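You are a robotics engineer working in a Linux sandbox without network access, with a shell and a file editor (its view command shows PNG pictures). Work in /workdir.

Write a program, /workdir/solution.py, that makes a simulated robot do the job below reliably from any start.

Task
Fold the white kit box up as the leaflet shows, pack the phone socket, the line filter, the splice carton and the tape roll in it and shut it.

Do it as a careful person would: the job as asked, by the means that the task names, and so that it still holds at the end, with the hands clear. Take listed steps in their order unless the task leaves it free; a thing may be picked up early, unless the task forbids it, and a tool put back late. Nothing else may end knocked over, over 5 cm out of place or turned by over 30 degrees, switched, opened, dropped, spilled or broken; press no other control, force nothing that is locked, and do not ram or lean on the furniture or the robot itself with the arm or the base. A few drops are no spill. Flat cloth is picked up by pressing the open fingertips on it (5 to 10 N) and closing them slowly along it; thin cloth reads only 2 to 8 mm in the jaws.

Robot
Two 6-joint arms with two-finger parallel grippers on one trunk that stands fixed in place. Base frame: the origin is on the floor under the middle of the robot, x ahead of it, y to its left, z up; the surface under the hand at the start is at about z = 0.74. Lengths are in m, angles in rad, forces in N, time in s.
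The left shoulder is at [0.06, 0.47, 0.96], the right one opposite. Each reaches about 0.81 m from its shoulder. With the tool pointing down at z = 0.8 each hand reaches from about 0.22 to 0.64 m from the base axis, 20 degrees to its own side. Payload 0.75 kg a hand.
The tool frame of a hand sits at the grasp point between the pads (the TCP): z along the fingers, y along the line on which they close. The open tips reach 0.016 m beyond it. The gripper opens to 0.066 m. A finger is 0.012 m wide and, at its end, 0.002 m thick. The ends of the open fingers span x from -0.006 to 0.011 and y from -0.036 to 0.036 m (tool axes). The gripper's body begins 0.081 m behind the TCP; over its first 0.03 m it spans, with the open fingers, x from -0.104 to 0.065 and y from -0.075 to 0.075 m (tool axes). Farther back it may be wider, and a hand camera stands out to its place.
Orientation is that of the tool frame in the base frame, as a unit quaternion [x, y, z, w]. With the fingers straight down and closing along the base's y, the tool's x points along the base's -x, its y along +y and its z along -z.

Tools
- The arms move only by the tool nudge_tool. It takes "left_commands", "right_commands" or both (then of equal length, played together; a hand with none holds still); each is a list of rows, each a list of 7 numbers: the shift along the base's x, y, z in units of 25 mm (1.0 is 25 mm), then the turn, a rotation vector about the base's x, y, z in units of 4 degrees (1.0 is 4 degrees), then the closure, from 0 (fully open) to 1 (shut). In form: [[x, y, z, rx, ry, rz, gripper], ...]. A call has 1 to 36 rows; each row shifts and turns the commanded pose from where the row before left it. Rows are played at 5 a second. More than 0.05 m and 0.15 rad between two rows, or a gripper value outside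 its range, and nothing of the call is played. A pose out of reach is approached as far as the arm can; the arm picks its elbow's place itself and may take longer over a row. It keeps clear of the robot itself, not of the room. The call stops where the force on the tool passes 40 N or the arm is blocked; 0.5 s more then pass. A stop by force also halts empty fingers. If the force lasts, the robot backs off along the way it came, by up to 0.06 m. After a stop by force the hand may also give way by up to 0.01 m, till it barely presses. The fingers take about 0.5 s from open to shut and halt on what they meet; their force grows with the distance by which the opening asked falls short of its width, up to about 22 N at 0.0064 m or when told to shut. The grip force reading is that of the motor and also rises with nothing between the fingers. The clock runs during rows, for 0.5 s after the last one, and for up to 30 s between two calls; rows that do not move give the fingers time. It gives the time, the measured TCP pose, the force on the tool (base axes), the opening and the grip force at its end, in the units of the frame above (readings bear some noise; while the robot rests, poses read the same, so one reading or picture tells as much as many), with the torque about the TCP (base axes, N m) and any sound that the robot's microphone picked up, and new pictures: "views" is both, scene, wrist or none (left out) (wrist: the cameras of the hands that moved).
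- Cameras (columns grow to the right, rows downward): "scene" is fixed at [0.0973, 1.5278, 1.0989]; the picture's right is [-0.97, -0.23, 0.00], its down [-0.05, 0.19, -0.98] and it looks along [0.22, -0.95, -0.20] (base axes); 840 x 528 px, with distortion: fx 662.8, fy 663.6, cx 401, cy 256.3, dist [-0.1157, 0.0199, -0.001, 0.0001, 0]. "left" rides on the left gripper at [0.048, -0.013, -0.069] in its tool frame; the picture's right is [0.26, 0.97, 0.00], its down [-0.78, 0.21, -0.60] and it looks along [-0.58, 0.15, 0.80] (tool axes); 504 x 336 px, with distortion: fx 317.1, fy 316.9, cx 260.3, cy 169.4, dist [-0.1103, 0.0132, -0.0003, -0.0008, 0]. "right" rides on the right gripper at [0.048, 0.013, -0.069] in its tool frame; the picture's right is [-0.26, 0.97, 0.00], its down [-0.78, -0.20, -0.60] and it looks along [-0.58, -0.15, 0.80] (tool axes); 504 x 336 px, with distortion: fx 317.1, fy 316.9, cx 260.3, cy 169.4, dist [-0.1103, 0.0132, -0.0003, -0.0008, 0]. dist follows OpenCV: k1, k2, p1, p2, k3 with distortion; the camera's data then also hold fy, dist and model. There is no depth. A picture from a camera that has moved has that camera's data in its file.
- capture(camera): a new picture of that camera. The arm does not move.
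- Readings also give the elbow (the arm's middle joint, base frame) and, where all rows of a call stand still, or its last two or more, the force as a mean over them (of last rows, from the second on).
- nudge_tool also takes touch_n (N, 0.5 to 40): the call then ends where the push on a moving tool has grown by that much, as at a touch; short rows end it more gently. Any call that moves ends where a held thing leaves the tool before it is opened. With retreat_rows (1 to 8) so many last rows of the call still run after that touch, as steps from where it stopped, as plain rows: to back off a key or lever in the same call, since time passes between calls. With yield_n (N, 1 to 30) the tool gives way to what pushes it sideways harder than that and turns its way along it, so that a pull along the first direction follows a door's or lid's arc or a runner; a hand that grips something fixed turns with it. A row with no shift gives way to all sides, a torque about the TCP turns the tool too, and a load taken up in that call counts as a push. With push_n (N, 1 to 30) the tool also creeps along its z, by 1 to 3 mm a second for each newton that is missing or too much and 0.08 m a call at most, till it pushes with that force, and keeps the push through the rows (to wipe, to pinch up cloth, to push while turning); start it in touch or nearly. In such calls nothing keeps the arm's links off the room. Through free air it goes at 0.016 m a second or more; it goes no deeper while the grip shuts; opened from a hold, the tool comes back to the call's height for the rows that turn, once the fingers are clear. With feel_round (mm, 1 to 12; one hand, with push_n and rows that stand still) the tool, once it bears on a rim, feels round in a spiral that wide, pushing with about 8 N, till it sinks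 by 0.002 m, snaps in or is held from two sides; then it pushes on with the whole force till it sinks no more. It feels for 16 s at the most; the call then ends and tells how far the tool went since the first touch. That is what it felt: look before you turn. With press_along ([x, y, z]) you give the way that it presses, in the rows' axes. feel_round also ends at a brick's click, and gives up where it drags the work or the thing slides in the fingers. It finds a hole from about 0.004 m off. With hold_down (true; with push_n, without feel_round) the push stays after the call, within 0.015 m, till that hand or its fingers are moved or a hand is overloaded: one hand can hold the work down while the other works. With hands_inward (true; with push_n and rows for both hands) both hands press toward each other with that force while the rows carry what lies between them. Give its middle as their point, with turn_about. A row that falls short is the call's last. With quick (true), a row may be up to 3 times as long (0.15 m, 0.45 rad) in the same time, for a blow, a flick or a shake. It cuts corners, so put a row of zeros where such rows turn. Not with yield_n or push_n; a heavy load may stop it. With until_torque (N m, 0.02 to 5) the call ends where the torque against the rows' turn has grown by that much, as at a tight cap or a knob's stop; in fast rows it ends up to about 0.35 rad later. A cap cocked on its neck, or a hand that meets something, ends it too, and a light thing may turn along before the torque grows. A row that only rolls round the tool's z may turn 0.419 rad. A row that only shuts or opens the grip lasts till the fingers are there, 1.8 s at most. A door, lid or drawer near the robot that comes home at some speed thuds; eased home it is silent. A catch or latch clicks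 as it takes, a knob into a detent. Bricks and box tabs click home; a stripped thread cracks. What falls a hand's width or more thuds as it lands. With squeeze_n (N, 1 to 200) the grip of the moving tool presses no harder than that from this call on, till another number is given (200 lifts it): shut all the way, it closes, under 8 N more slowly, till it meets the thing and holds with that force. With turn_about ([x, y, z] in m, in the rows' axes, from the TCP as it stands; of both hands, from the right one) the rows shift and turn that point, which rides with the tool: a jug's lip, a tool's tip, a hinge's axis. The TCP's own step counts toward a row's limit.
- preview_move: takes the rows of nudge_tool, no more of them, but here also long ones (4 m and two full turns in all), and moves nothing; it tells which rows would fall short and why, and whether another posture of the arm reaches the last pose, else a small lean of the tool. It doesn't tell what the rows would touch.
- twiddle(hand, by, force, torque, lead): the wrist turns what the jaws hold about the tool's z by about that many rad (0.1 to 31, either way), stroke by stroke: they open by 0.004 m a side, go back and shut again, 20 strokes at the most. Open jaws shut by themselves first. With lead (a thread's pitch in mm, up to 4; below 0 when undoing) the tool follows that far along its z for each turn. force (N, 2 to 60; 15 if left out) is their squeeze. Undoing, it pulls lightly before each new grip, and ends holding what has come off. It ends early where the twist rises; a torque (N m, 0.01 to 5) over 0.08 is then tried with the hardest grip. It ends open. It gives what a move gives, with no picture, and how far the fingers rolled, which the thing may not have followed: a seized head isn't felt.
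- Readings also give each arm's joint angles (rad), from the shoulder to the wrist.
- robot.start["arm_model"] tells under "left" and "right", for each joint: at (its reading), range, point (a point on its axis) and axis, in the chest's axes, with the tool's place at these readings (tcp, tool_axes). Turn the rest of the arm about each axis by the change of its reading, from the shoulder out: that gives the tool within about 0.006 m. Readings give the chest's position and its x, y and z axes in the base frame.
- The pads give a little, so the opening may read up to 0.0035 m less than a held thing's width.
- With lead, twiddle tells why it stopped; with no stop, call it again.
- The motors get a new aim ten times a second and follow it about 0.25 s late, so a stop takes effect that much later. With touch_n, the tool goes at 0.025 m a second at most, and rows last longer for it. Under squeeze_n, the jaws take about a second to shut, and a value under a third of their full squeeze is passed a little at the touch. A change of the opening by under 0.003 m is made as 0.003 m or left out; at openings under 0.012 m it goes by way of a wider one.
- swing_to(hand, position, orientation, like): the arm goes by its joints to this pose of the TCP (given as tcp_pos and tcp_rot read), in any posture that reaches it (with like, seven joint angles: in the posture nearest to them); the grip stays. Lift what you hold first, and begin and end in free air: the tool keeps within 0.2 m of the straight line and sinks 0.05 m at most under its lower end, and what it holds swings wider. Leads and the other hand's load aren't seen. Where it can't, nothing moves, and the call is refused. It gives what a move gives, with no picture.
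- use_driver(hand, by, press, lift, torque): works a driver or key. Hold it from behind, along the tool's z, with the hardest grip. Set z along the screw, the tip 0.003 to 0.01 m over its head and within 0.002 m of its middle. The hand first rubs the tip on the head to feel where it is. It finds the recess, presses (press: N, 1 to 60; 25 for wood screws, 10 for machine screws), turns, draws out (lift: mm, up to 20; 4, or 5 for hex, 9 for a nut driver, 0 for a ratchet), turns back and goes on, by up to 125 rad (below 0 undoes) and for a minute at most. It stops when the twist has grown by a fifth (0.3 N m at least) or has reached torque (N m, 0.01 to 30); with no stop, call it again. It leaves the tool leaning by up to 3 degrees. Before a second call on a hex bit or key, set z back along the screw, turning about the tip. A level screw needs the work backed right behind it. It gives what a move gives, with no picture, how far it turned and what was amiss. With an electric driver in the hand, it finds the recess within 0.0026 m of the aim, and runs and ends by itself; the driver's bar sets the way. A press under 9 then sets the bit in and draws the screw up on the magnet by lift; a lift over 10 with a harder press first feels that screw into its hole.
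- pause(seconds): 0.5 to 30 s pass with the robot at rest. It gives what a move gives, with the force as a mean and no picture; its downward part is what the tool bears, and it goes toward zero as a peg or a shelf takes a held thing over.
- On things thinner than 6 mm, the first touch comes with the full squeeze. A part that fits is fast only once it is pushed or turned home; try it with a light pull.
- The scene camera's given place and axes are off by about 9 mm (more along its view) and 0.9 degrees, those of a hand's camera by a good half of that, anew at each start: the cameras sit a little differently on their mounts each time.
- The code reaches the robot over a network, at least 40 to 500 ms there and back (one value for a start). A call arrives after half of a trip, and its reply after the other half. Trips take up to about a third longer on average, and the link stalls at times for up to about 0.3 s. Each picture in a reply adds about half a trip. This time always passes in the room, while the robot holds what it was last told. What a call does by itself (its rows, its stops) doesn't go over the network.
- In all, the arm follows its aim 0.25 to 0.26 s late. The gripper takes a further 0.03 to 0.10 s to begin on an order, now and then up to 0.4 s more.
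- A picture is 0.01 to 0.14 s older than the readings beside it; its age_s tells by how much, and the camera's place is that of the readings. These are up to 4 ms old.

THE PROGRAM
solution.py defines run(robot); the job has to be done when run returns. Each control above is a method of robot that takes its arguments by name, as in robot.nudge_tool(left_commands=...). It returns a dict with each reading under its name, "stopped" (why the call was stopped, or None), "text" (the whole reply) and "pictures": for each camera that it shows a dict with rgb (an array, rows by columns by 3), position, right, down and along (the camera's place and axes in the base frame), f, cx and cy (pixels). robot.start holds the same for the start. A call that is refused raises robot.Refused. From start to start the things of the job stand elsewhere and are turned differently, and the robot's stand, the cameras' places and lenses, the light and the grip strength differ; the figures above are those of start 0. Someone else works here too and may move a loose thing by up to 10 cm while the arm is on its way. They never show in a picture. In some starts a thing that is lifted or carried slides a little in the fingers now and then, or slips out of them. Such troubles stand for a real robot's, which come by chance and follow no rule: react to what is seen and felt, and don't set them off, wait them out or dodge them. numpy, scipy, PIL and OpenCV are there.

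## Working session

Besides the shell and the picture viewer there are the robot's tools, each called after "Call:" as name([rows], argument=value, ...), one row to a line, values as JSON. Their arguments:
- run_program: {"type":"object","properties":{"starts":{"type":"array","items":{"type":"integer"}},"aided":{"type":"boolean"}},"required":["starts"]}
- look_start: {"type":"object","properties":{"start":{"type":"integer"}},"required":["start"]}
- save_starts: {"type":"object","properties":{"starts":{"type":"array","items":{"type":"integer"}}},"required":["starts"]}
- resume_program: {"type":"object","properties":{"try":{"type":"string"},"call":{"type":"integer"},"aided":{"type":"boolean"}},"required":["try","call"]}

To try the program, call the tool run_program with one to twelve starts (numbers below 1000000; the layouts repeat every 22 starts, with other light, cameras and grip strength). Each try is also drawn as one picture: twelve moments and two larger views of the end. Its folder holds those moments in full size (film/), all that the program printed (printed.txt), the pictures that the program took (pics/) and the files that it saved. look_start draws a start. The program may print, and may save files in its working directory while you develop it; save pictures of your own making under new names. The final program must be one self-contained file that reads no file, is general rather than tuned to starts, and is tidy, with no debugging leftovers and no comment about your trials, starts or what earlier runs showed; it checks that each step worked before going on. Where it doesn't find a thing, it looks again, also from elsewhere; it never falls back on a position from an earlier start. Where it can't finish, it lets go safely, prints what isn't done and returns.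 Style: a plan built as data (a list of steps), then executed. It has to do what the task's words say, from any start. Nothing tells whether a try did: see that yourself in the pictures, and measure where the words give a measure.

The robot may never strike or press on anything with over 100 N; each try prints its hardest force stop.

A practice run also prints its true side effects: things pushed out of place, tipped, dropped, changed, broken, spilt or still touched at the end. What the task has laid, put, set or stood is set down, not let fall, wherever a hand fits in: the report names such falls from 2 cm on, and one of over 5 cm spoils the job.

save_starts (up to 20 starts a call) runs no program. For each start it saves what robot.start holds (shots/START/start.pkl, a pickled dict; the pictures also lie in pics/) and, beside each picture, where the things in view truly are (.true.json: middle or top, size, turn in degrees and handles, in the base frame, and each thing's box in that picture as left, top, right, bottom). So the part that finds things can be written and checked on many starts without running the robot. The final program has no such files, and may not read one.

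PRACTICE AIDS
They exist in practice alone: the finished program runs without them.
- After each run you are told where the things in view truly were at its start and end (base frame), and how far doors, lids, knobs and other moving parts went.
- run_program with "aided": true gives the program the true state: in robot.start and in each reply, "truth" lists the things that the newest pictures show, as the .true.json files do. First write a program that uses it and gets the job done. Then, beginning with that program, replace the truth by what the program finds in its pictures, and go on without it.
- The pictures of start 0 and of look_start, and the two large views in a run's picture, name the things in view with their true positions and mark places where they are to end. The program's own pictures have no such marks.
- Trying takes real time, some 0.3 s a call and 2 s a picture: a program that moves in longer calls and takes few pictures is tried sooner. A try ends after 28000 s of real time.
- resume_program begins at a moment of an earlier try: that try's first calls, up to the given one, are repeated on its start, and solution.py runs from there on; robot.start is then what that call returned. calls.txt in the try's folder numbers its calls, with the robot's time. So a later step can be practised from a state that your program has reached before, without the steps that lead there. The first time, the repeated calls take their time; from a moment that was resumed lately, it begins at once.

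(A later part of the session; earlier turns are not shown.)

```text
truly, at the start (base frame, m): white kit box middle [0.514, 0.222, 0.741], turned -15.0 degrees; phone socket middle [0.405, -0.055, 0.752], turned -1.0 degrees; white kit box inside top [0.514, 0.223, 0.742], turned -15.0 degrees; line filter middle [0.351, 0.026, 0.751], turned -33.0 degrees; splice carton middle [0.514, -0.051, 0.752], turned -98.0 degrees; tape roll middle [0.598, -0.104, 0.749], turned 145.0 degrees; white kit box left front ear middle [0.369, 0.136, 0.741], turned to 0.0 degrees (shut 90.0, open 0.0); white kit box left side middle [0.401, 0.253, 0.741], turned to -0.0 degrees (shut 90.0, open 0.0); white kit box inner wall middle [0.467, 0.051, 0.741], turned to -0.0 degrees (shut 90.0, open 0.0); white kit box wall top middle [0.474, 0.078, 0.741], turned to -0.0 degrees (shut 90.0, open 0.0); white kit box front wall middle [0.482, 0.106, 0.741], turned to 0.0 degrees (shut 90.0, open 0.0); white kit box left back ear middle [0.433, 0.369, 0.741], turned to -0.0 degrees (shut 90.0, open 0.0); white kit box right front ear middle [0.594, 0.074, 0.741], turned to 0.0 degrees (shut 90.0, open 0.0); white kit box back wall middle [0.546, 0.338, 0.741], turned to -0.1 degrees (shut 90.0, open 0.0)
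truly, at the end (base frame, m): white kit box middle [0.394, 0.166, 0.741], turned 1.0 degrees; phone socket middle [0.491, 0.677, 0.752], turned 6.0 degrees; white kit box inside top [0.394, 0.167, 0.742], turned 1.0 degrees; line filter middle [0.352, 0.712, 0.751], turned -30.0 degrees; splice carton middle [0.475, 0.737, 0.765], turned -61.0 degrees; tape roll middle [0.598, -0.104, 0.749], turned 145.0 degrees; white kit box left lid wing middle [0.283, 0.407, 0.741], turned to 0.2 degrees (shut 90.0, open 0.0); white kit box left back ear middle [0.294, 0.285, 0.765], turned to -1.2 degrees (shut 90.0, open 0.0); white kit box lid middle [0.392, 0.404, 0.741], turned to -0.0 degrees (shut 90.0, open 0.0); white kit box lid flap middle [0.391, 0.517, 0.741], turned to 0.0 degrees (shut 90.0, open 0.0); white kit box back wall middle [0.393, 0.287, 0.741], turned to 0.0 degrees (shut 90.0, open 0.0); white kit box right lid wing middle [0.5, 0.409, 0.741], turned to 0.3 degrees (shut 90.0, open 0.0); white kit box left side middle [0.295, 0.165, 0.766], turned to 73.2 degrees (shut 90.0, open 0.0); white kit box right back ear middle [0.51, 0.287, 0.741], turned to 0.3 degrees (shut 90.0, open 0.0); white kit box right side middle [0.511, 0.167, 0.741], turned to 0.4 degrees (shut 90.0, open 0.0); white kit box left front ear middle [0.296, 0.044, 0.766], turned to -1.1 degrees (shut 90.0, open 0.0)
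truly, parts that move: white kit box left front ear turns from 90 (shut) to 0 (open) degrees: 0 at the start, -2.2 to 0.3 on the way, -1.1 at the end; white kit box left side turns from 90 (shut) to 0 (open) degrees: -0 at the start, -0 to 138.1 on the way, 73.2 at the end; white kit box inner wall turns from 90 (shut) to 0 (open) degrees: -0 at the start, -0.1 to -0 on the way, -0.1 at the end; white kit box wall top turns from 90 (shut) to 0 (open) degrees: -0 at the start, -0.1 to -0 on the way, -0.1 at the end; white kit box front wall turns from 90 (shut) to 0 (open) degrees: 0 at the start, 0 to 0.3 on the way, 0.1 at the end; white kit box left back ear turns from 90 (shut) to 0 (open) degrees: -0 at the start, -2.2 to 0.2 on the way, -1.2 at the end; white kit box right front ear turns from 90 (shut) to 0 (open) degrees: 0 at the start, 0 to 0.2 on the way, 0.2 at the end; white kit box back wall turns from 90 (shut) to 0 (open) degrees: -0.1 at the start, -0.1 to 0.3 on the way, 0 at the end
things found: the splice carton is not to be seen
things found: the splice carton is not to be seen
Not done: things found; room to fold; right side up; left side upright; left wing up; right wing up; flap up; inner wall's edge raised; box in both hands' reach; right front ear in; left front ear in; front wall up; inner wall creased; inner wall rolled and its tabs home; back ears in; back wall and lid up; phone socket packed; line filter packed; splice carton packed; tape roll packed; lid still up; lid shut

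start 230: the program ran to its end; ended at 1784 s after 566 calls; force stops 0; side effects: none; picture: runs/066_start230/film.png
truly, at the start (base frame, m): white kit box middle [0.467, 0.276, 0.741], turned -24.0 degrees; phone socket middle [0.385, -0.071, 0.752], turned 0.0 degrees; white kit box inside top [0.467, 0.278, 0.742], turned -24.0 degrees; line filter middle [0.298, 0.017, 0.751], turned 160.0 degrees; splice carton middle [0.576, -0.058, 0.752], turned -45.0 degrees; tape roll middle [0.487, -0.157, 0.749], turned 110.0 degrees; white kit box left front ear middle [0.311, 0.212, 0.741], turned to 0.0 degrees (shut 90.0, open 0.0); white kit box front wall middle [0.418, 0.166, 0.741], turned to 0.0 degrees (shut 90.0, open 0.0); white kit box wall top middle [0.407, 0.14, 0.741], turned to -0.0 degrees (shut 90.0, open 0.0); white kit box inner wall middle [0.396, 0.114, 0.741], turned to -0.0 degrees (shut 90.0, open 0.0); white kit box left side middle [0.36, 0.324, 0.741], turned to -0.0 degrees (shut 90.0, open 0.0); white kit box right front ear middle [0.525, 0.118, 0.741], turned to 0.0 degrees (shut 90.0, open 0.0); white kit box right side middle [0.574, 0.229, 0.741], turned to -0.0 degrees (shut 90.0, open 0.0); white kit box left back ear middle [0.408, 0.433, 0.741], turned to -0.0 degrees (shut 90.0, open 0.0); white kit box back wall middle [0.515, 0.387, 0.741], turned to -0.1 degrees (shut 90.0, open 0.0); white kit box right back ear middle [0.622, 0.339, 0.741], turned to -0.0 degrees (shut 90.0, open 0.0)
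truly, at the end (base frame, m): white kit box middle [0.384, 0.13, 0.741], turned 0.0 degrees; white kit box inside top [0.384, 0.131, 0.742], turned 0.0 degrees; white kit box back wall middle [0.384, 0.225, 0.767], turned to 88.0 degrees (shut 90.0, open 0.0); white kit box right back ear middle [0.447, 0.222, 0.766], turned to 89.5 degrees (shut 90.0, open 0.0); white kit box lid middle [0.384, 0.135, 0.79], turned to 93.9 degrees (shut 90.0, open 0.0); white kit box left lid wing middle [0.296, 0.132, 0.769], turned to 89.3 degrees (shut 90.0, open 0.0); white kit box left side middle [0.293, 0.13, 0.767], turned to 91.1 degrees (shut 90.0, open 0.0); white kit box right lid wing middle [0.47, 0.131, 0.769], turned to 94.7 degrees (shut 90.0, open 0.0); white kit box right side middle [0.474, 0.129, 0.767], turned to 90.9 degrees (shut 90.0, open 0.0); white kit box wall top middle [0.383, 0.037, 0.793], turned to 88.7 degrees (shut 90.0, open 0.0); white kit box lid flap middle [0.383, 0.043, 0.765], turned to 86.0 degrees (shut 90.0, open 0.0); white kit box inner wall middle [0.383, 0.04, 0.768], turned to 90.5 degrees (shut 90.0, open 0.0); white kit box front wall middle [0.383, 0.035, 0.767], turned to 89.5 degrees (shut 90.0, open 0.0)
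truly, parts that move: white kit box left front ear turns from 90 (shut) to 0 (open) degrees: 0 at the start, -27.3 to 133.8 on the way, 89.6 at the end; white kit box front wall turns from 90 (shut) to 0 (open) degrees: 0 at the start, -0.1 to 91.4 on the way, 89.5 at the end; white kit box wall top turns from 90 (shut) to 0 (open) degrees: -0 at the start, -0 to 101.6 on the way, 88.7 at the end; white kit box inner wall turns from 90 (shut) to 0 (open) degrees: -0 at the start, -0 to 106.6 on the way, 90.5 at the end; white kit box left side turns from 90 (shut) to 0 (open) degrees: -0 at the start, -0 to 149.2 on the way, 91.1 at the end; white kit box right front ear turns from 90 (shut) to 0 (open) degrees: 0 at the start, -3.4 to 133.6 on the way, 89.6 at the end; white kit box right side turns from 90 (shut) to 0 (open) degrees: -0 at the start, -0 to 138.2 on the way, 90.9 at the end; white kit box left back ear turns from 90 (shut) to 0 (open) degrees: -0 at the start, -27.4 to 140.6 on the way, 89.5 at the end
way clear for the blank: the line filter is not held as planned
splice carton packed: the splice carton is not held as planned
The box is folded, packed and shut.

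start 232: the program ran to its end; ended at 1697 s after 575 calls; force stops 0; side effects: none; picture: runs/066_start232/film.png
truly, at the start (base frame, m): white kit box middle [0.486, 0.17, 0.741], turned 23.0 degrees; phone socket middle [0.322, -0.118, 0.752], turned -173.0 degrees; white kit box inside top [0.485, 0.171, 0.742], turned 23.0 degrees; line filter middle [0.399, -0.183, 0.751], turned 178.0 degrees; splice carton middle [0.417, -0.117, 0.752], turned 1.0 degrees; tape roll middle [0.598, -0.177, 0.749], turned -122.0 degrees; white kit box left side middle [0.378, 0.125, 0.741], turned to 0.0 degrees (shut 90.0, open 0.0); white kit box left back ear middle [0.332, 0.236, 0.741], turned to 0.0 degrees (shut 90.0, open 0.0); white kit box left front ear middle [0.424, 0.013, 0.741], turned to -0.0 degrees (shut 90.0, open 0.0); white kit box back wall middle [0.439, 0.281, 0.741], turned to -0.0 degrees (shut 90.0, open 0.0); white kit box left lid wing middle [0.293, 0.351, 0.741], turned to 0.0 degrees (shut 90.0, open 0.0); white kit box front wall middle [0.532, 0.058, 0.741], turned to -0.0 degrees (shut 90.0, open 0.0); white kit box inner wall middle [0.554, 0.006, 0.741], turned to -0.0 degrees (shut 90.0, open 0.0); white kit box wall top middle [0.543, 0.032, 0.741], turned to -0.0 degrees (shut 90.0, open 0.0); white kit box lid middle [0.395, 0.389, 0.741], turned to 0.0 degrees (shut 90.0, open 0.0)
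truly, at the end (base frame, m): white kit box middle [0.379, 0.126, 0.741], turned -1.0 degrees; white kit box back wall middle [0.381, 0.221, 0.767], turned to 87.8 degrees (shut 90.0, open 0.0); white kit box lid middle [0.379, 0.131, 0.79], turned to 93.9 degrees (shut 90.0, open 0.0); white kit box left lid wing middle [0.291, 0.13, 0.769], turned to 88.9 degrees (shut 90.0, open 0.0); white kit box left side middle [0.289, 0.128, 0.767], turned to 90.7 degrees (shut 90.0, open 0.0); white kit box right lid wing middle [0.465, 0.126, 0.769], turned to 94.1 degrees (shut 90.0, open 0.0); white kit box right side middle [0.47, 0.124, 0.767], turned to 90.5 degrees (shut 90.0, open 0.0); white kit box wall top middle [0.377, 0.033, 0.793], turned to 88.7 degrees (shut 90.0, open 0.0); white kit box lid flap middle [0.377, 0.04, 0.765], turned to 86.0 degrees (shut 90.0, open 0.0); white kit box inner wall middle [0.377, 0.036, 0.768], turned to 90.5 degrees (shut 90.0, open 0.0)
truly, parts that move: white kit box left side turns from 90 (shut) to 0 (open) degrees: 0 at the start, 0 to 148.2 on the way, 90.7 at the end; white kit box left back ear turns from 90 (shut) to 0 (open) degrees: 0 at the start, -22.3 to 142.8 on the way, 89.5 at the end; white kit box left front ear turns from 90 (shut) to 0 (open) degrees: -0 at the start, -22.4 to 138 on the way, 89.6 at the end; white kit box back wall turns from 90 (shut) to 0 (open) degrees: -0 at the start, -1.5 to 90.5 on the way, 87.8 at the end; white kit box left lid wing turns from 90 (shut) to 0 (open) degrees: 0 at the start, 0 to 164.4 on the way, 88.9 at the end; white kit box front wall turns from 90 (shut) to 0 (open) degrees: -0 at the start, -0.1 to 93.6 on the way, 89.5 at the end; white kit box inner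 wall turns from 90 (shut) to 0 (open) degrees: -0 at the start, -0.1 to 105.9 on the way, 90.5 at the end; white kit box wall top turns from 90 (shut) to 0 (open) degrees: -0 at the start, -0.1 to 101.5 on the way, 88.7 at the end
The box is folded, packed and shut.

start 235: the program ran to its end; ended at 1808 s after 656 calls; force stops 0; side effects: kit box front is still touched; kit box lid is still touched; picture: runs/066_start235/film.png
truly, at the start (base frame, m): white kit box middle [0.464, 0.047, 0.741], turned -17.0 degrees; phone socket middle [0.365, -0.187, 0.752], turned -84.0 degrees; white kit box inside top [0.465, 0.048, 0.742], turned -17.0 degrees; line filter middle [0.441, -0.154, 0.753], turned -117.0 degrees; splice carton middle [0.525, -0.158, 0.754], turned 58.0 degrees; tape roll middle [0.68, -0.132, 0.749], turned 25.0 degrees; white kit box left side middle [0.352, 0.082, 0.741], turned to -0.0 degrees (shut 90.0, open 0.0); white kit box left front ear middle [0.317, -0.035, 0.741], turned to -0.0 degrees (shut 90.0, open 0.0); white kit box inner wall middle [0.412, -0.122, 0.741], turned to 0.0 degrees (shut 90.0, open 0.0); white kit box wall top middle [0.421, -0.095, 0.741], turned to -0.0 degrees (shut 90.0, open 0.0); white kit box left back ear middle [0.388, 0.196, 0.741], turned to 0.0 degrees (shut 90.0, open 0.0); white kit box front wall middle [0.429, -0.068, 0.741], turned to -0.0 degrees (shut 90.0, open 0.0); white kit box back wall middle [0.5, 0.163, 0.741], turned to -0.0 degrees (shut 90.0, open 0.0); white kit box right front ear middle [0.54, -0.103, 0.741], turned to -0.0 degrees (shut 90.0, open 0.0); white kit box right side middle [0.576, 0.013, 0.741], turned to 0.0 degrees (shut 90.0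, open 0.0); white kit box left lid wing middle [0.432, 0.31, 0.741], turned to 0.0 degrees (shut 90.0, open 0.0)
truly, at the end (base frame, m): white kit box middle [0.399, 0.114, 0.741], turned -2.0 degrees; phone socket middle [0.424, 0.067, 0.754], turned 178.0 degrees; white kit box inside top [0.4, 0.115, 0.742], turned -2.0 degrees; line filter middle [0.352, 0.085, 0.753], turned 179.0 degrees; splice carton middle [0.439, 0.14, 0.754], turned -2.0 degrees; tape roll middle [0.366, 0.144, 0.751], turned -35.0 degrees; white kit box wall top middle [0.396, 0.022, 0.793], turned to 90.2 degrees (shut 90.0, open 0.0); white kit box front wall middle [0.396, 0.019, 0.767], turned to 90.5 degrees (shut 90.0, open 0.0); white kit box inner wall middle [0.396, 0.025, 0.767], turned to 89.0 degrees (shut 90.0, open 0.0); white kit box back wall middle [0.403, 0.208, 0.767], turned to 91.0 degrees (shut 90.0, open 0.0); white kit box left front ear middle [0.334, 0.024, 0.767], turned to 90.0 degrees (shut 90.0, open 0.0); white kit box lid middle [0.401, 0.152, 0.866], turned to 36.1 degrees (shut 90.0, open 0.0); white kit box left back ear middle [0.337, 0.198, 0.767], turned to 111.2 degrees (shut 90.0, open 0.0); white kit box right back ear middle [0.467, 0.194, 0.766], turned to 111.1 degrees (shut 90.0, open 0.0); white kit box left lid wing middle [0.313, 0.136, 0.856], turned to 89.8 degrees (shut 90.0, open 0.0); white kit box right lid wing middle [0.49, 0.131, 0.856], turned to 84.7 degrees (shut 90.0, open 0.0)
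truly, parts that move: white kit box left side turns from 90 (shut) to 0 (open) degrees: -0 at the start, -0 to 145.6 on the way, 89.4 at the end; white kit box left front ear turns from 90 (shut) to 0 (open) degrees: -0 at the start, -15.9 to 133.1 on the way, 90 at the end; white kit box inner wall turns from 90 (shut) to 0 (open) degrees: 0 at the start, -0.3 to 107.5 on the way, 89 at the end; white kit box wall top turns from 90 (shut) to 0 (open) degrees: -0 at the start, -0.1 to 101.4 on the way, 90.2 at the end; white kit box left back ear turns from 90 (shut) to 0 (open) degrees: 0 at the start, -15.8 to 142.3 on the way, 111.2 at the end; white kit box front wall turns from 90 (shut) to 0 (open) degrees: -0 at the start, -0.6 to 93.8 on the way, 90.5 at the end; white kit box back wall turns from 90 (shut) to 0 (open) degrees: -0 at the start, -3.8 to 91.1 on the way, 91 at the end; white kit box right front ear turns from 90 (shut) to 0 (open) degrees: -0 at the start, -13.4 to 135.4 on the way, 90 at the end
lid shut: a wing sits on its side wall
lid shut: a wing sits on its side wall

start 236: the program ran to its end; ended at 1655 s after 496 calls; force stops 2, the hardest at 40 N; side effects: kit box is still touched; kit box front is still touched; kit box inner is still touched; picture: runs/066_start236/film.png
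truly, at the start (base frame, m): white kit box middle [0.352, 0.08, 0.741], turned 5.0 degrees; phone socket middle [0.306, -0.151, 0.753], turned 6.0 degrees; white kit box inside top [0.352, 0.081, 0.742], turned 5.0 degrees; line filter middle [0.616, 0.094, 0.751], turned -132.0 degrees; splice carton middle [0.478, -0.124, 0.754], turned 129.0 degrees; tape roll middle [0.663, -0.128, 0.749], turned 175.0 degrees; white kit box back wall middle [0.341, 0.2, 0.741], turned to 0.0 degrees (shut 90.0, open 0.0); white kit box left side middle [0.236, 0.07, 0.741], turned to -0.0 degrees (shut 90.0, open 0.0); white kit box left back ear middle [0.225, 0.189, 0.741], turned to 0.0 degrees (shut 90.0, open 0.0); white kit box right side middle [0.469, 0.091, 0.741], turned to 0.0 degrees (shut 90.0, open 0.0); white kit box right back ear middle [0.458, 0.21, 0.741], turned to 0.0 degrees (shut 90.0, open 0.0); white kit box left front ear middle [0.247, -0.051, 0.741], turned to -0.0 degrees (shut 90.0, open 0.0); white kit box inner wall middle [0.368, -0.096, 0.741], turned to -0.0 degrees (shut 90.0, open 0.0); white kit box wall top middle [0.366, -0.068, 0.741], turned to -0.0 degrees (shut 90.0, open 0.0); white kit box front wall middle [0.363, -0.04, 0.741], turned to 0.0 degrees (shut 90.0, open 0.0); white kit box lid middle [0.331, 0.317, 0.741], turned to 0.0 degrees (shut 90.0, open 0.0)
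truly, at the end (base frame, m): white kit box middle [0.389, 0.139, 0.741], turned 1.0 degrees; phone socket middle [0.305, -0.149, 0.752], turned 8.0 degrees; white kit box inside top [0.389, 0.14, 0.742], turned 1.0 degrees; line filter middle [0.616, 0.094, 0.751], turned -132.0 degrees; splice carton middle [0.466, 0.61, 0.752], turned 122.0 degrees; tape roll middle [0.663, -0.128, 0.749], turned 175.0 degrees; white kit box front wall middle [0.39, 0.044, 0.767], turned to 89.5 degrees (shut 90.0, open 0.0); white kit box inner wall middle [0.39, 0.049, 0.768], turned to 93.9 degrees (shut 90.0, open 0.0); white kit box wall top middle [0.39, 0.046, 0.793], turned to 86.6 degrees (shut 90.0, open 0.0); white kit box left front ear middle [0.327, 0.046, 0.767], turned to 89.6 degrees (shut 90.0, open 0.0); white kit box back wall middle [0.388, 0.26, 0.741], turned to 0.2 degrees (shut 90.0, open 0.0); white kit box right back ear middle [0.481, 0.26, 0.767], turned to -4.3 degrees (shut 90.0, open 0.0); white kit box left back ear middle [0.294, 0.258, 0.767], turned to -4.5 degrees (shut 90.0, open 0.0); white kit box right side middle [0.48, 0.14, 0.767], turned to 89.1 degrees (shut 90.0, open 0.0); white kit box left side middle [0.297, 0.138, 0.767], turned to 89.1 degrees (shut 90.0, open 0.0); white kit box lid middle [0.387, 0.377, 0.741], turned to -0.1 degrees (shut 90.0, open 0.0)
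truly, parts that move: white kit box back wall turns from 90 (shut) to 0 (open) degrees: 0 at the start, -1 to 3.7 on the way, 0.2 at the end; white kit box left side turns from 90 (shut) to 0 (open) degrees: -0 at the start, -0 to 145.9 on the way, 89.1 at the end; white kit box left back ear turns from 90 (shut) to 0 (open) degrees: 0 at the start, -16.8 to 0.1 on the way, -4.5 at the end; white kit box right side turns from 90 (shut) to 0 (open) degrees: 0 at the start, 0 to 146.1 on the way, 89.1 at the end; white kit box right back ear turns from 90 (shut) to 0 (open) degrees: 0 at the start, -20 to 0.2 on the way, -4.3 at the end; white kit box left front ear turns from 90 (shut) to 0 (open) degrees: -0 at the start, -16.9 to 136.1 on the way, 89.6 at the end; white kit box inner wall turns from 90 (shut) to 0 (open) degrees: -0 at the start, -0.1 to 106.3 on the way, 93.9 at the end; white kit box wall top turns from 90 (shut) to 0 (open) degrees: -0 at the start, -0.1 to 101.8 on the way, 86.6 at the end
left wing up: a move was stopped: stopped in row 2 (left hand): the force on the tool passed its limit at 40 N (the readings are from after the stop); the commanded pose is now the measured one
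inner wall rolled and its tabs home: a move was stopped: out of reach
inner wall rolled and its tabs home: a move was stopped: out of reach

start 238: the program ran to its end; ended at 1755 s after 625 calls; force stops 0; side effects: none; picture: runs/066_start238/film.png
truly, at the start (base frame, m): white kit box middle [0.473, 0.211, 0.741], turned 17.0 degrees; phone socket middle [0.353, -0.1, 0.752], turned -70.0 degrees; white kit box inside top [0.473, 0.212, 0.742], turned 17.0 degrees; line filter middle [0.438, -0.088, 0.751], turned -114.0 degrees; splice carton middle [0.629, -0.182, 0.752], turned 64.0 degrees; tape roll middle [0.538, -0.061, 0.749], turned 113.0 degrees; white kit box left front ear middle [0.397, 0.061, 0.741], turned to 0.0 degrees (shut 90.0, open 0.0); white kit box left side middle [0.361, 0.177, 0.741], turned to -0.0 degrees (shut 90.0, open 0.0); white kit box left back ear middle [0.327, 0.292, 0.741], turned to -0.0 degrees (shut 90.0, open 0.0); white kit box inner wall middle [0.525, 0.042, 0.741], turned to -0.0 degrees (shut 90.0, open 0.0); white kit box wall top middle [0.517, 0.068, 0.741], turned to -0.0 degrees (shut 90.0, open 0.0); white kit box front wall middle [0.508, 0.095, 0.741], turned to 0.0 degrees (shut 90.0, open 0.0); white kit box back wall middle [0.438, 0.326, 0.741], turned to -0.1 degrees (shut 90.0, open 0.0)
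truly, at the end (base frame, m): white kit box back wall middle [0.381, 0.225, 0.767], turned to 88.0 degrees (shut 90.0, open 0.0); white kit box lid middle [0.378, 0.135, 0.79], turned to 93.7 degrees (shut 90.0, open 0.0); white kit box left lid wing middle [0.291, 0.134, 0.769], turned to 89.7 degrees (shut 90.0, open 0.0); white kit box left side middle [0.288, 0.132, 0.767], turned to 91.3 degrees (shut 90.0, open 0.0); white kit box right lid wing middle [0.466, 0.13, 0.769], turned to 88.5 degrees (shut 90.0, open 0.0); white kit box right side middle [0.469, 0.128, 0.767], turned to 91.0 degrees (shut 90.0, open 0.0); white kit box wall top middle [0.376, 0.037, 0.793], turned to 88.8 degrees (shut 90.0, open 0.0); white kit box lid flap middle [0.376, 0.044, 0.765], turned to 86.2 degrees (shut 90.0, open 0.0); white kit box inner wall middle [0.376, 0.04, 0.767], turned to 90.4 degrees (shut 90.0, open 0.0); white kit box front wall middle [0.376, 0.035, 0.767], turned to 89.5 degrees (shut 90.0, open 0.0)
truly, parts that move: white kit box left front ear turns from 90 (shut) to 0 (open) degrees: 0 at the start, -20.5 to 134.6 on the way, 89.6 at the end; white kit box left side turns from 90 (shut) to 0 (open) degrees: -0 at the start, -0 to 147.4 on the way, 91.3 at the end; white kit box left back ear turns from 90 (shut) to 0 (open) degrees: -0 at the start, -20.5 to 142.2 on the way, 89.6 at the end; white kit box inner wall turns from 90 (shut) to 0 (open) degrees: -0 at the start, -0.1 to 106.9 on the way, 90.4 at the end; white kit box wall top turns from 90 (shut) to 0 (open) degrees: -0 at the start, -0.1 to 101.7 on the way, 88.8 at the end; white kit box front wall turns from 90 (shut) to 0 (open) degrees: 0 at the start, -0.1 to 93.8 on the way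, 89.5 at the end; white kit box back wall turns from 90 (shut) to 0 (open) degrees: -0.1 at the start, -0.9 to 90.5 on the way, 88 at the end; white kit box left lid wing turns from 90 (shut) to 0 (open) degrees: 0 at the start, 0 to 172 on the way, 89.7 at the end
way clear for the blank: the line filter is not where it was
The box is folded, packed and shut.

start 239: the program ran to its end; ended at 1655 s after 587 calls; force stops 0; side effects: none; picture: runs/066_start239/film.png
truly, at the start (base frame, m): white kit box middle [0.472, 0.221, 0.741], turned -17.0 degrees; phone socket middle [0.289, -0.123, 0.752], turned -84.0 degrees; white kit box inside top [0.473, 0.223, 0.742], turned -17.0 degrees; line filter middle [0.345, -0.038, 0.751], turned -6.0 degrees; splice carton middle [0.446, -0.091, 0.752], turned -35.0 degrees; tape roll middle [0.636, -0.105, 0.749], turned 55.0 degrees; white kit box left side middle [0.36, 0.255, 0.741], turned to 0.0 degrees (shut 90.0, open 0.0); white kit box left front ear middle [0.326, 0.139, 0.741], turned to -0.0 degrees (shut 90.0, open 0.0); white kit box front wall middle [0.438, 0.106, 0.741], turned to -0.0 degrees (shut 90.0, open 0.0); white kit box wall top middle [0.429, 0.079, 0.741], turned to -0.0 degrees (shut 90.0, open 0.0); white kit box left back ear middle [0.395, 0.37, 0.741], turned to 0.0 degrees (shut 90.0, open 0.0); white kit box inner wall middle [0.421, 0.052, 0.741], turned to -0.0 degrees (shut 90.0, open 0.0); white kit box back wall middle [0.507, 0.337, 0.741], turned to -0.0 degrees (shut 90.0, open 0.0); white kit box right side middle [0.584, 0.188, 0.741], turned to 0.0 degrees (shut 90.0, open 0.0); white kit box right front ear middle [0.549, 0.072, 0.741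], turned to -0.0 degrees (shut 90.0, open 0.0); white kit box right back ear middle [0.618, 0.303, 0.741], turned to 0.0 degrees (shut 90.0, open 0.0)
truly, at the end (base frame, m): white kit box back wall middle [0.377, 0.211, 0.767], turned to 88.1 degrees (shut 90.0, open 0.0); white kit box lid middle [0.377, 0.121, 0.79], turned to 93.8 degrees (shut 90.0, open 0.0); white kit box left lid wing middle [0.289, 0.118, 0.769], turned to 89.7 degrees (shut 90.0, open 0.0); white kit box left side middle [0.285, 0.116, 0.767], turned to 89.7 degrees (shut 90.0, open 0.0); white kit box right lid wing middle [0.463, 0.117, 0.769], turned to 92.2 degrees (shut 90.0, open 0.0); white kit box right side middle [0.467, 0.115, 0.767], turned to 90.9 degrees (shut 90.0, open 0.0); white kit box wall top middle [0.376, 0.023, 0.793], turned to 96.3 degrees (shut 90.0, open 0.0)
truly, parts that move: white kit box left side turns from 90 (shut) to 0 (open) degrees: 0 at the start, 0 to 145.7 on the way, 89.7 at the end; white kit box left front ear turns from 90 (shut) to 0 (open) degrees: -0 at the start, -18.4 to 134.7 on the way, 89.6 at the end; white kit box front wall turns from 90 (shut) to 0 (open) degrees: -0 at the start, -0.1 to 93.3 on the way, 89.5 at the end; white kit box wall top turns from 90 (shut) to 0 (open) degrees: -0 at the start, -0.2 to 102.2 on the way, 96.3 at the end; white kit box left back ear turns from 90 (shut) to 0 (open) degrees: 0 at the start, -18.6 to 133.2 on the way, 89.5 at the end; white kit box inner wall turns from 90 (shut) to 0 (open) degrees: -0 at the start, -0.1 to 105.8 on the way, 82.9 at the end; white kit box back wall turns from 90 (shut) to 0 (open) degrees: -0 at the start, -1.3 to 90.5 on the way, 88.1 at the end; white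 kit box right side turns from 90 (shut) to 0 (open) degrees: 0 at the start, 0 to 145 on the way, 90.9 at the end
The box is folded, packed and shut.

start 240: the program ran to its end; ended at 1604 s after 621 calls; force stops 0; side effects: none; picture: runs/066_start240/film.png
truly, at the start (base frame, m): white kit box middle [0.377, 0.114, 0.741], turned 20.0 degrees; phone socket middle [0.329, -0.223, 0.752], turned 110.0 degrees; white kit box inside top [0.377, 0.115, 0.742], turned 20.0 degrees; line filter middle [0.623, -0.272, 0.751], turned 91.0 degrees; splice carton middle [0.491, -0.256, 0.752], turned 21.0 degrees; tape roll middle [0.578, -0.12, 0.749], turned 158.0 degrees; white kit box left side middle [0.267, 0.074, 0.741], turned to -0.0 degrees (shut 90.0, open 0.0); white kit box left back ear middle [0.227, 0.187, 0.741], turned to -0.0 degrees (shut 90.0, open 0.0); white kit box left front ear middle [0.308, -0.04, 0.741], turned to 0.0 degrees (shut 90.0, open 0.0); white kit box back wall middle [0.336, 0.227, 0.741], turned to -0.1 degrees (shut 90.0, open 0.0); white kit box front wall middle [0.418, 0.0, 0.741], turned to 0.0 degrees (shut 90.0, open 0.0); white kit box wall top middle [0.427, -0.027, 0.741], turned to -0.0 degrees (shut 90.0, open 0.0); white kit box inner wall middle [0.437, -0.053, 0.741], turned to -0.0 degrees (shut 90.0, open 0.0); white kit box left lid wing middle [0.193, 0.304, 0.741], turned to -0.0 degrees (shut 90.0, open 0.0); white kit box right side middle [0.487, 0.153, 0.741], turned to -0.0 degrees (shut 90.0, open 0.0); white kit box lid middle [0.297, 0.337, 0.741], turned to 0.1 degrees (shut 90.0, open 0.0)
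truly, at the end (base frame, m): white kit box back wall middle [0.381, 0.235, 0.767], turned to 87.8 degrees (shut 90.0, open 0.0); white kit box lid middle [0.383, 0.145, 0.79], turned to 94.0 degrees (shut 90.0, open 0.0); white kit box left side middle [0.293, 0.137, 0.767], turned to 91.1 degrees (shut 90.0, open 0.0); white kit box right lid wing middle [0.469, 0.143, 0.769], turned to 94.7 degrees (shut 90.0, open 0.0); white kit box right side middle [0.474, 0.141, 0.767], turned to 90.9 degrees (shut 90.0, open 0.0); white kit box wall top middle [0.385, 0.047, 0.793], turned to 91.2 degrees (shut 90.0, open 0.0); white kit box lid flap middle [0.385, 0.053, 0.765], turned to 85.9 degrees (shut 90.0, open 0.0); white kit box inner wall middle [0.385, 0.05, 0.767], turned to 88.0 degrees (shut 90.0, open 0.0); white kit box front wall middle [0.385, 0.044, 0.767], turned to 89.5 degrees (shut 90.0, open 0.0)
truly, parts that move: white kit box left side turns from 90 (shut) to 0 (open) degrees: -0 at the start, -0 to 145.5 on the way, 91.1 at the end; white kit box left back ear turns from 90 (shut) to 0 (open) degrees: -0 at the start, -17.2 to 142.4 on the way, 89.5 at the end; white kit box left front ear turns from 90 (shut) to 0 (open) degrees: 0 at the start, -17.3 to 136.4 on the way, 89.6 at the end; white kit box back wall turns from 90 (shut) to 0 (open) degrees: -0.1 at the start, -1.6 to 90.5 on the way, 87.8 at the end; white kit box front wall turns from 90 (shut) to 0 (open) degrees: 0 at the start, -0.1 to 93.4 on the way, 89.5 at the end; white kit box wall top turns from 90 (shut) to 0 (open) degrees: -0 at the start, -0.1 to 101.4 on the way, 91.2 at the end; white kit box inner wall turns from 90 (shut) to 0 (open) degrees: -0 at the start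, -0.1 to 106.5 on the way, 88 at the end; white kit box left lid wing turns from 90 (shut) to 0 (open) degrees: -0 at the start, -0 to 172 on the way, 89.9 at the end
The box is folded, packed and shut.

start 241: the program ran to its end; ended at 2031 s after 606 calls; force stops 0; side effects: kit box front is still touched; kit box lid is still touched; picture: runs/066_start241/film.png
truly, at the start (base frame, m): white kit box middle [0.435, 0.016, 0.741], turned -16.0 degrees; phone socket middle [0.378, -0.263, 0.752], turned -141.0 degrees; white kit box inside top [0.436, 0.017, 0.742], turned -16.0 degrees; line filter middle [0.631, -0.226, 0.751], turned 150.0 degrees; splice carton middle [0.48, -0.278, 0.752], turned -98.0 degrees; tape roll middle [0.644, -0.137, 0.749], turned -65.0 degrees; white kit box inner wall middle [0.386, -0.154, 0.741], turned to -0.0 degrees (shut 90.0, open 0.0); white kit box wall top middle [0.394, -0.127, 0.741], turned to -0.0 degrees (shut 90.0, open 0.0); white kit box front wall middle [0.402, -0.1, 0.741], turned to -0.0 degrees (shut 90.0, open 0.0); white kit box left side middle [0.323, 0.049, 0.741], turned to 0.0 degrees (shut 90.0, open 0.0); white kit box right front ear middle [0.514, -0.133, 0.741], turned to -0.0 degrees (shut 90.0, open 0.0); white kit box left front ear middle [0.289, -0.068, 0.741], turned to -0.0 degrees (shut 90.0, open 0.0); white kit box left back ear middle [0.357, 0.164, 0.741], turned to 0.0 degrees (shut 90.0, open 0.0); white kit box back wall middle [0.469, 0.132, 0.741], turned to -0.0 degrees (shut 90.0, open 0.0); white kit box right side middle [0.548, -0.017, 0.741], turned to 0.0 degrees (shut 90.0, open 0.0); white kit box left lid wing middle [0.398, 0.278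, 0.741], turned to 0.0 degrees (shut 90.0, open 0.0)
truly, at the end (base frame, m): white kit box middle [0.401, 0.121, 0.741], turned -1.0 degrees; phone socket middle [0.426, 0.074, 0.754], turned -92.0 degrees; white kit box inside top [0.402, 0.122, 0.742], turned -1.0 degrees; line filter middle [0.354, 0.09, 0.753], turned 180.0 degrees; splice carton middle [0.447, 0.148, 0.754], turned 178.0 degrees; tape roll middle [0.363, 0.152, 0.751], turned -126.0 degrees; white kit box wall top middle [0.4, 0.03, 0.793], turned to 86.8 degrees (shut 90.0, open 0.0); white kit box front wall middle [0.4, 0.027, 0.767], turned to 90.5 degrees (shut 90.0, open 0.0); white kit box inner wall middle [0.4, 0.032, 0.768], turned to 92.4 degrees (shut 90.0, open 0.0); white kit box back wall middle [0.403, 0.215, 0.767], turned to 91.0 degrees (shut 90.0, open 0.0); white kit box right front ear middle [0.461, 0.028, 0.766], turned to 90.0 degrees (shut 90.0, open 0.0); white kit box left front ear middle [0.338, 0.03, 0.767], turned to 90.0 degrees (shut 90.0, open 0.0); white kit box right back ear middle [0.468, 0.202, 0.766], turned to 111.3 degrees (shut 90.0, open 0.0); white kit box lid middle [0.402, 0.16, 0.866], turned to 36.1 degrees (shut 90.0, open 0.0); white kit box left back ear middle [0.338, 0.205, 0.767], turned to 111.3 degrees (shut 90.0, open 0.0); white kit box right lid wing middle [0.491, 0.14, 0.856], turned to 84.8 degrees (shut 90.0, open 0.0)
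truly, parts that move: white kit box inner wall turns from 90 (shut) to 0 (open) degrees: -0 at the start, -0.6 to 106.7 on the way, 92.4 at the end; white kit box wall top turns from 90 (shut) to 0 (open) degrees: -0 at the start, -0.2 to 100.7 on the way, 86.8 at the end; white kit box front wall turns from 90 (shut) to 0 (open) degrees: -0 at the start, -0.1 to 92.4 on the way, 90.5 at the end; white kit box left side turns from 90 (shut) to 0 (open) degrees: 0 at the start, 0 to 147.4 on the way, 89.4 at the end; white kit box right front ear turns from 90 (shut) to 0 (open) degrees: -0 at the start, -20.5 to 135.2 on the way, 90 at the end; white kit box left front ear turns from 90 (shut) to 0 (open) degrees: -0 at the start, -24.3 to 134.5 on the way, 90 at the end; white kit box left back ear turns from 90 (shut) to 0 (open) degrees: 0 at the start, -24.3 to 140.4 on the way, 111.3 at the end; white kit box back wall turns from 90 (shut) to 0 (open) degrees: -0 at the start, -1.9 to 91.1 on the way, 91 at the end
inner wall rolled and its tabs home: a move was stopped: out of reach
lid shut: a wing sits on its side wall
lid shut: the box is not to be made out
lid shut: a wing sits on its side wall
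```

```bash
cd /workdir && cat o.sh tt.sh && for s in 235 241; do echo == $s; grep -n "" runs/066_start$s/out.txt | sed -n '/# 9 /,/# 12 /p' | cut -d: -f2- | cut -c1-110; sed -n '/# 25 /,$p' runs/066_start$s/out.txt | cut -c1-130; done
```

```text
# compact out.txt: sh o.sh RUN_GLOB [grep -v pattern] [width]
for d in runs/$1*; do echo "== $d"; grep -v "${2:-^zzz}" $d/out.txt | sed -e 's/^  *//; s/  */ /g; s/^look //; s/stopped in row/stop/; s/the held thing left.*/held/' | cut -c1-${3:-110} | awk '/^#/{printf "\n%s: ", $0; next}{printf "%s | ", $0}END{print ""}'; done; date +%T
# compact trace: sh tt.sh RUN grep-pattern [keep-panels regex]
grep -h "$2" runs/$1/trace.txt | python3 -c "
import sys,re
for l in sys.stdin:
    a,b=l.rstrip().split('|'); a=a.split(); b=b.split(); print(a[0],*a[4:],*[x for x in b if ',' in x or 'tilt' in x or re.match('(${3:-LS|LFE|FW|WT|IW})[-0-9]',x)])"
== 235
# 9 left wing up c183 t481
  look c197 1.00 d0.9 -1.0,0.3,-0.1 LW27/29
  look c210 0.99 d0.7 -0.0,-0.0,0.1 LW59/59
  look c219 1.00 d1.0 -0.8,0.3,-0.1 LW90/90
# 10 right wing up c219 t565
  look c232 0.99 d2.2 0.0,0.2,0.0 RW27/28
  look c233+ 0.99 d0.8 0.2,0.3,0.1 RW28/28
  look c245 1.00 d0.8 -1.1,0.3,-0.2 RW58/57
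  look c255 1.00 d0.7 -1.0,0.7,-0.1 RW88/87
# 11 flap up c255 t653
  look c268 0.99 d1.0 -0.6,0.5,-0.0 FL1/0
  look c269+ 1.00 d0.6 -0.9,0.4,-0.1 FL1/0
  look c282 1.00 d1.2 -0.7,0.6,-0.1 FL0/0
  look c283+ 1.00 d0.7 -1.0,0.5,-0.0 FL0/0
  look c296 1.00 d1.1 -0.6,0.7,-0.0 FL0/0
  look c297+ 1.00 d0.7 -0.8,0.9,-0.0 FL0/0
  look c310 1.00 d3.2 -1.4,1.1,-0.2 FL7/1
  look c311+ 1.00 d0.6 -1.4,1.0,-0.2 FL1/1
  look c325 1.00 d1.1 -0.3,0.5,-0.1 FL30/29
  look c326+ 1.00 d0.6 -0.1,0.3,-0.1 FL30/29
  look c340 0.99 d1.0 -1.0,-0.1,-0.0 FL61/61
  look c350 1.00 d0.8 -1.4,0.8,-0.4 FL67/68
# 12 inner wall's edge raised c350 t884
# 25 lid still up c600 t1577
  look c601 0.92 d1.1 -0.2,1.2,-0.1 BW19/21 LID-0/-2
# 26 lid shut c601 t1580
  TROUBLE c607 a wing sits on its side wall
  look c616 0.41 d2.7 -0.7,-47.3,-0.8 BW90/34 LID98/14
  look c617+ 0.60 d21.7 -0.7,-37.6,-0.3 BW69/34 LID43/14
  look c618++ 0.93 d0.7 -0.4,1.7,-0.1 BW34/34 LID15/14
  look c626 0.96 d0.8 -0.2,2.9,0.1
  TROUBLE c632 a wing sits on its side wall
  look c641 0.86 d1.1 -0.5,1.2,0.1 BW36/36 LID15/15
  look c642+ 0.86 d0.7 -0.4,2.0,0.1 BW35/36 LID16/15
  look c650 0.97 d0.8 0.9,2.1,0.3
  TROUBLE c656 a wing sits on its side wall
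real 2493 sim 1807.9 | LFE90 RFE90 LBE110 RBE110 FW90 WT90 IW89 BW91 LID36 LW90
== 241
# 9 left wing up c166 t484
  look c178 0.97 d4.9 0.2,-0.1,-0.2 LW5/28
  look c179+ 0.99 d0.5 0.1,0.0,-0.2 LW28/28
  look c190 0.99 d0.6 0.8,-0.4,0.1 LW58/58
  look c198 1.00 d0.9 0.2,-0.2,-0.2 LW88/88
# 10 right wing up c198 t565
  look c210 1.00 d0.9 0.5,-0.2,0.1 RW12/12
  look c221 0.98 d1.9 -0.4,-0.1,-0.3 RW35/35
  look c222+ 0.98 d0.9 0.4,-0.2,-0.2 RW34/35
  look c233 0.98 d0.7 0.7,0.1,-0.3 RW60/60
  look c241 0.99 d0.6 0.7,-0.2,-0.2 RW88/88
# 11 flap up c241 t678
  look c253 1.00 d1.3 0.8,-0.6,0.1 FL1/1
  look c254+ 1.00 d0.6 0.4,-0.7,-0.0 FL0
  look c266 0.99 d1.0 0.4,-0.7,-0.1 FL26/27
  look c278 1.00 d0.9 0.9,-0.1,-0.0 FL55/54
  look c286 0.99 d1.0 0.3,-0.3,-0.1 FL70/69
# 12 inner wall's edge raised c286 t797
# 25 lid still up c539 t1536
  look c540 0.97 d1.0 0.6,1.0,-0.1 BW20/21 LID-1/-2
# 26 lid shut c540 t1540
  TROUBLE c546 a wing sits on its side wall
  look c555 0.69 d9.8 3.7,-41.0,0.0 BW81/35 LID88/15
  look c556+ 0.50 d20.0 17.3,-162.4,0.2 BW51/31 LID61/18
  look c557++ 0.31 d1.8 -8.5,-175.2,-0.2 BW5/33 LID108/15
  look c558++ 0.14 d12.0 54.8,-198.9,9.8 FL78/70 RS88 RBE88 RW94/87 LS94/90 LBE86 LW87/88 BW91/33 LID21/15
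  look c559++ 0.29 d3.2 -0.2,-185.9,0.0 FL68/70 RS85 RBE88 RW82/87 LS101 LBE86/86 LW78/88 BW21/32 LID89/15
  look c560++ 0.34 d1.4 1.8,-186.1,0.8 FL67/70 RS98 RBE88 RW88/87 LS97 LBE86/86 LW78/88 BW16/32 LID94/15
  look c561++ 0.34 d1.6 2.2,-186.1,0.9 FL70/70 RS98 RBE88 RW88/87 LS96/90 LBE86 LW78/88 BW18/33 LID93/15
  TROUBLE c561 the box is not to be made out
  look c563 0.68 d18.8 0.7,-61.1,0.7 BW57/32 LID-4/15
  look c564+ 0.65 d7.8 0.2,-58.5,0.3 BW96/32 LID83/15
  look c565++ 0.40 d3.7 -0.2,-50.9,-0.1 BW103/32 LID76/15
  look c566++ 0.71 d4.5 -0.5,1.5,-0.2 FL72/70 RS92 RBE88/88 RW88/87 LS90/90 LBE86/86 LW87/88 BW22/32 LID85/15
  look c567++ 0.93 d0.8 -0.4,1.2,-0.3 FL69/70 RS92 RBE88/88 RW87/87 LS90/90 LBE86/86 LW88/88 BW31/32 LID16/15
  look c575 0.97 d0.7 0.7,0.7,-0.2
  TROUBLE c581 a wing sits on its side wall
  look c591 0.89 d3.1 0.7,1.6,-0.0 BW28/36 LID24/15
  look c592+ 0.93 d0.7 0.5,1.9,-0.0 BW35/36 LID15/15
  look c600 0.97 d0.7 0.1,0.2,0.0
  TROUBLE c606 a wing sits on its side wall
real 2759 sim 2030.8 | LFE90 RFE90 LBE110 RBE110 FW90 WT87 IW92 BW91 LID36 RW85
```

```bash
cd /workdir && grep -H "CLING\|TROUBLE\|MISS" runs/066_*/out.txt | cut -c6-140
```

```text
066_start222/out.txt:  MISS c24 tape r 552,-99
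066_start222/out.txt:  TROUBLE c427 a move was stopped: stopped in row 2 (left hand): 
066_start227/out.txt:  MISS c145 splice 476,733
066_start227/out.txt:  MISS c147 splice 476,733
066_start227/out.txt:  MISS c148 splice 476,733
066_start227/out.txt:  MISS c149 splice 476,733
066_start227/out.txt:  MISS c165 splice 476,733
066_start227/out.txt:  MISS c166 splice 476,733
066_start227/out.txt:  TROUBLE c167 the splice carton is not to be seen
066_start227/out.txt:  MISS c169 splice 476,733
066_start227/out.txt:  MISS c170 splice 476,733
066_start227/out.txt:  MISS c171 splice 476,733
066_start227/out.txt:  MISS c172 splice 476,733
066_start227/out.txt:  MISS c188 splice 476,733
066_start227/out.txt:  MISS c189 splice 476,733
066_start227/out.txt:  TROUBLE c190 the splice carton is not to be seen
066_start230/out.txt:  TROUBLE c43 the line filter is not held as planned
066_start230/out.txt:  CLING c131 True [0.402, 0.167, 0.792]
066_start230/out.txt:  CLING c135 True [0.401, 0.167, 0.791]
066_start230/out.txt:  CLING c139 True [0.405, 0.165, 0.796]
066_start230/out.txt:  TROUBLE c498 the splice carton is not held as planned
066_start235/out.txt:  CLING c124 True [0.39, 0.163, 0.79]
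066_start235/out.txt:  TROUBLE c607 a wing sits on its side wall
066_start235/out.txt:  TROUBLE c632 a wing sits on its side wall
066_start235/out.txt:  TROUBLE c656 a wing sits on its side wall
066_start236/out.txt:  TROUBLE c198 a move was stopped: stopped in row 2 (left hand): 
066_start236/out.txt:  TROUBLE c428 a move was stopped: out of reach
066_start236/out.txt:  TROUBLE c461 a move was stopped: out of reach
066_start236/out.txt:  TROUBLE c496 a move was stopped: out of reach
066_start238/out.txt:  MISS c37 line f 443,-81
066_start238/out.txt:  TROUBLE c37 the line filter is not where it was
066_start238/out.txt:  MISS c126 phone  340,636
066_start239/out.txt:  MISS c123 phone  291,-121
066_start241/out.txt:  TROUBLE c407 a move was stopped: out of reach
066_start241/out.txt:  TROUBLE c546 a wing sits on its side wall
066_start241/out.txt:  TROUBLE c561 the box is not to be made out
066_start241/out.txt:  TROUBLE c581 a wing sits on its side wall
066_start241/out.txt:  TROUBLE c606 a wing sits on its side wall
```

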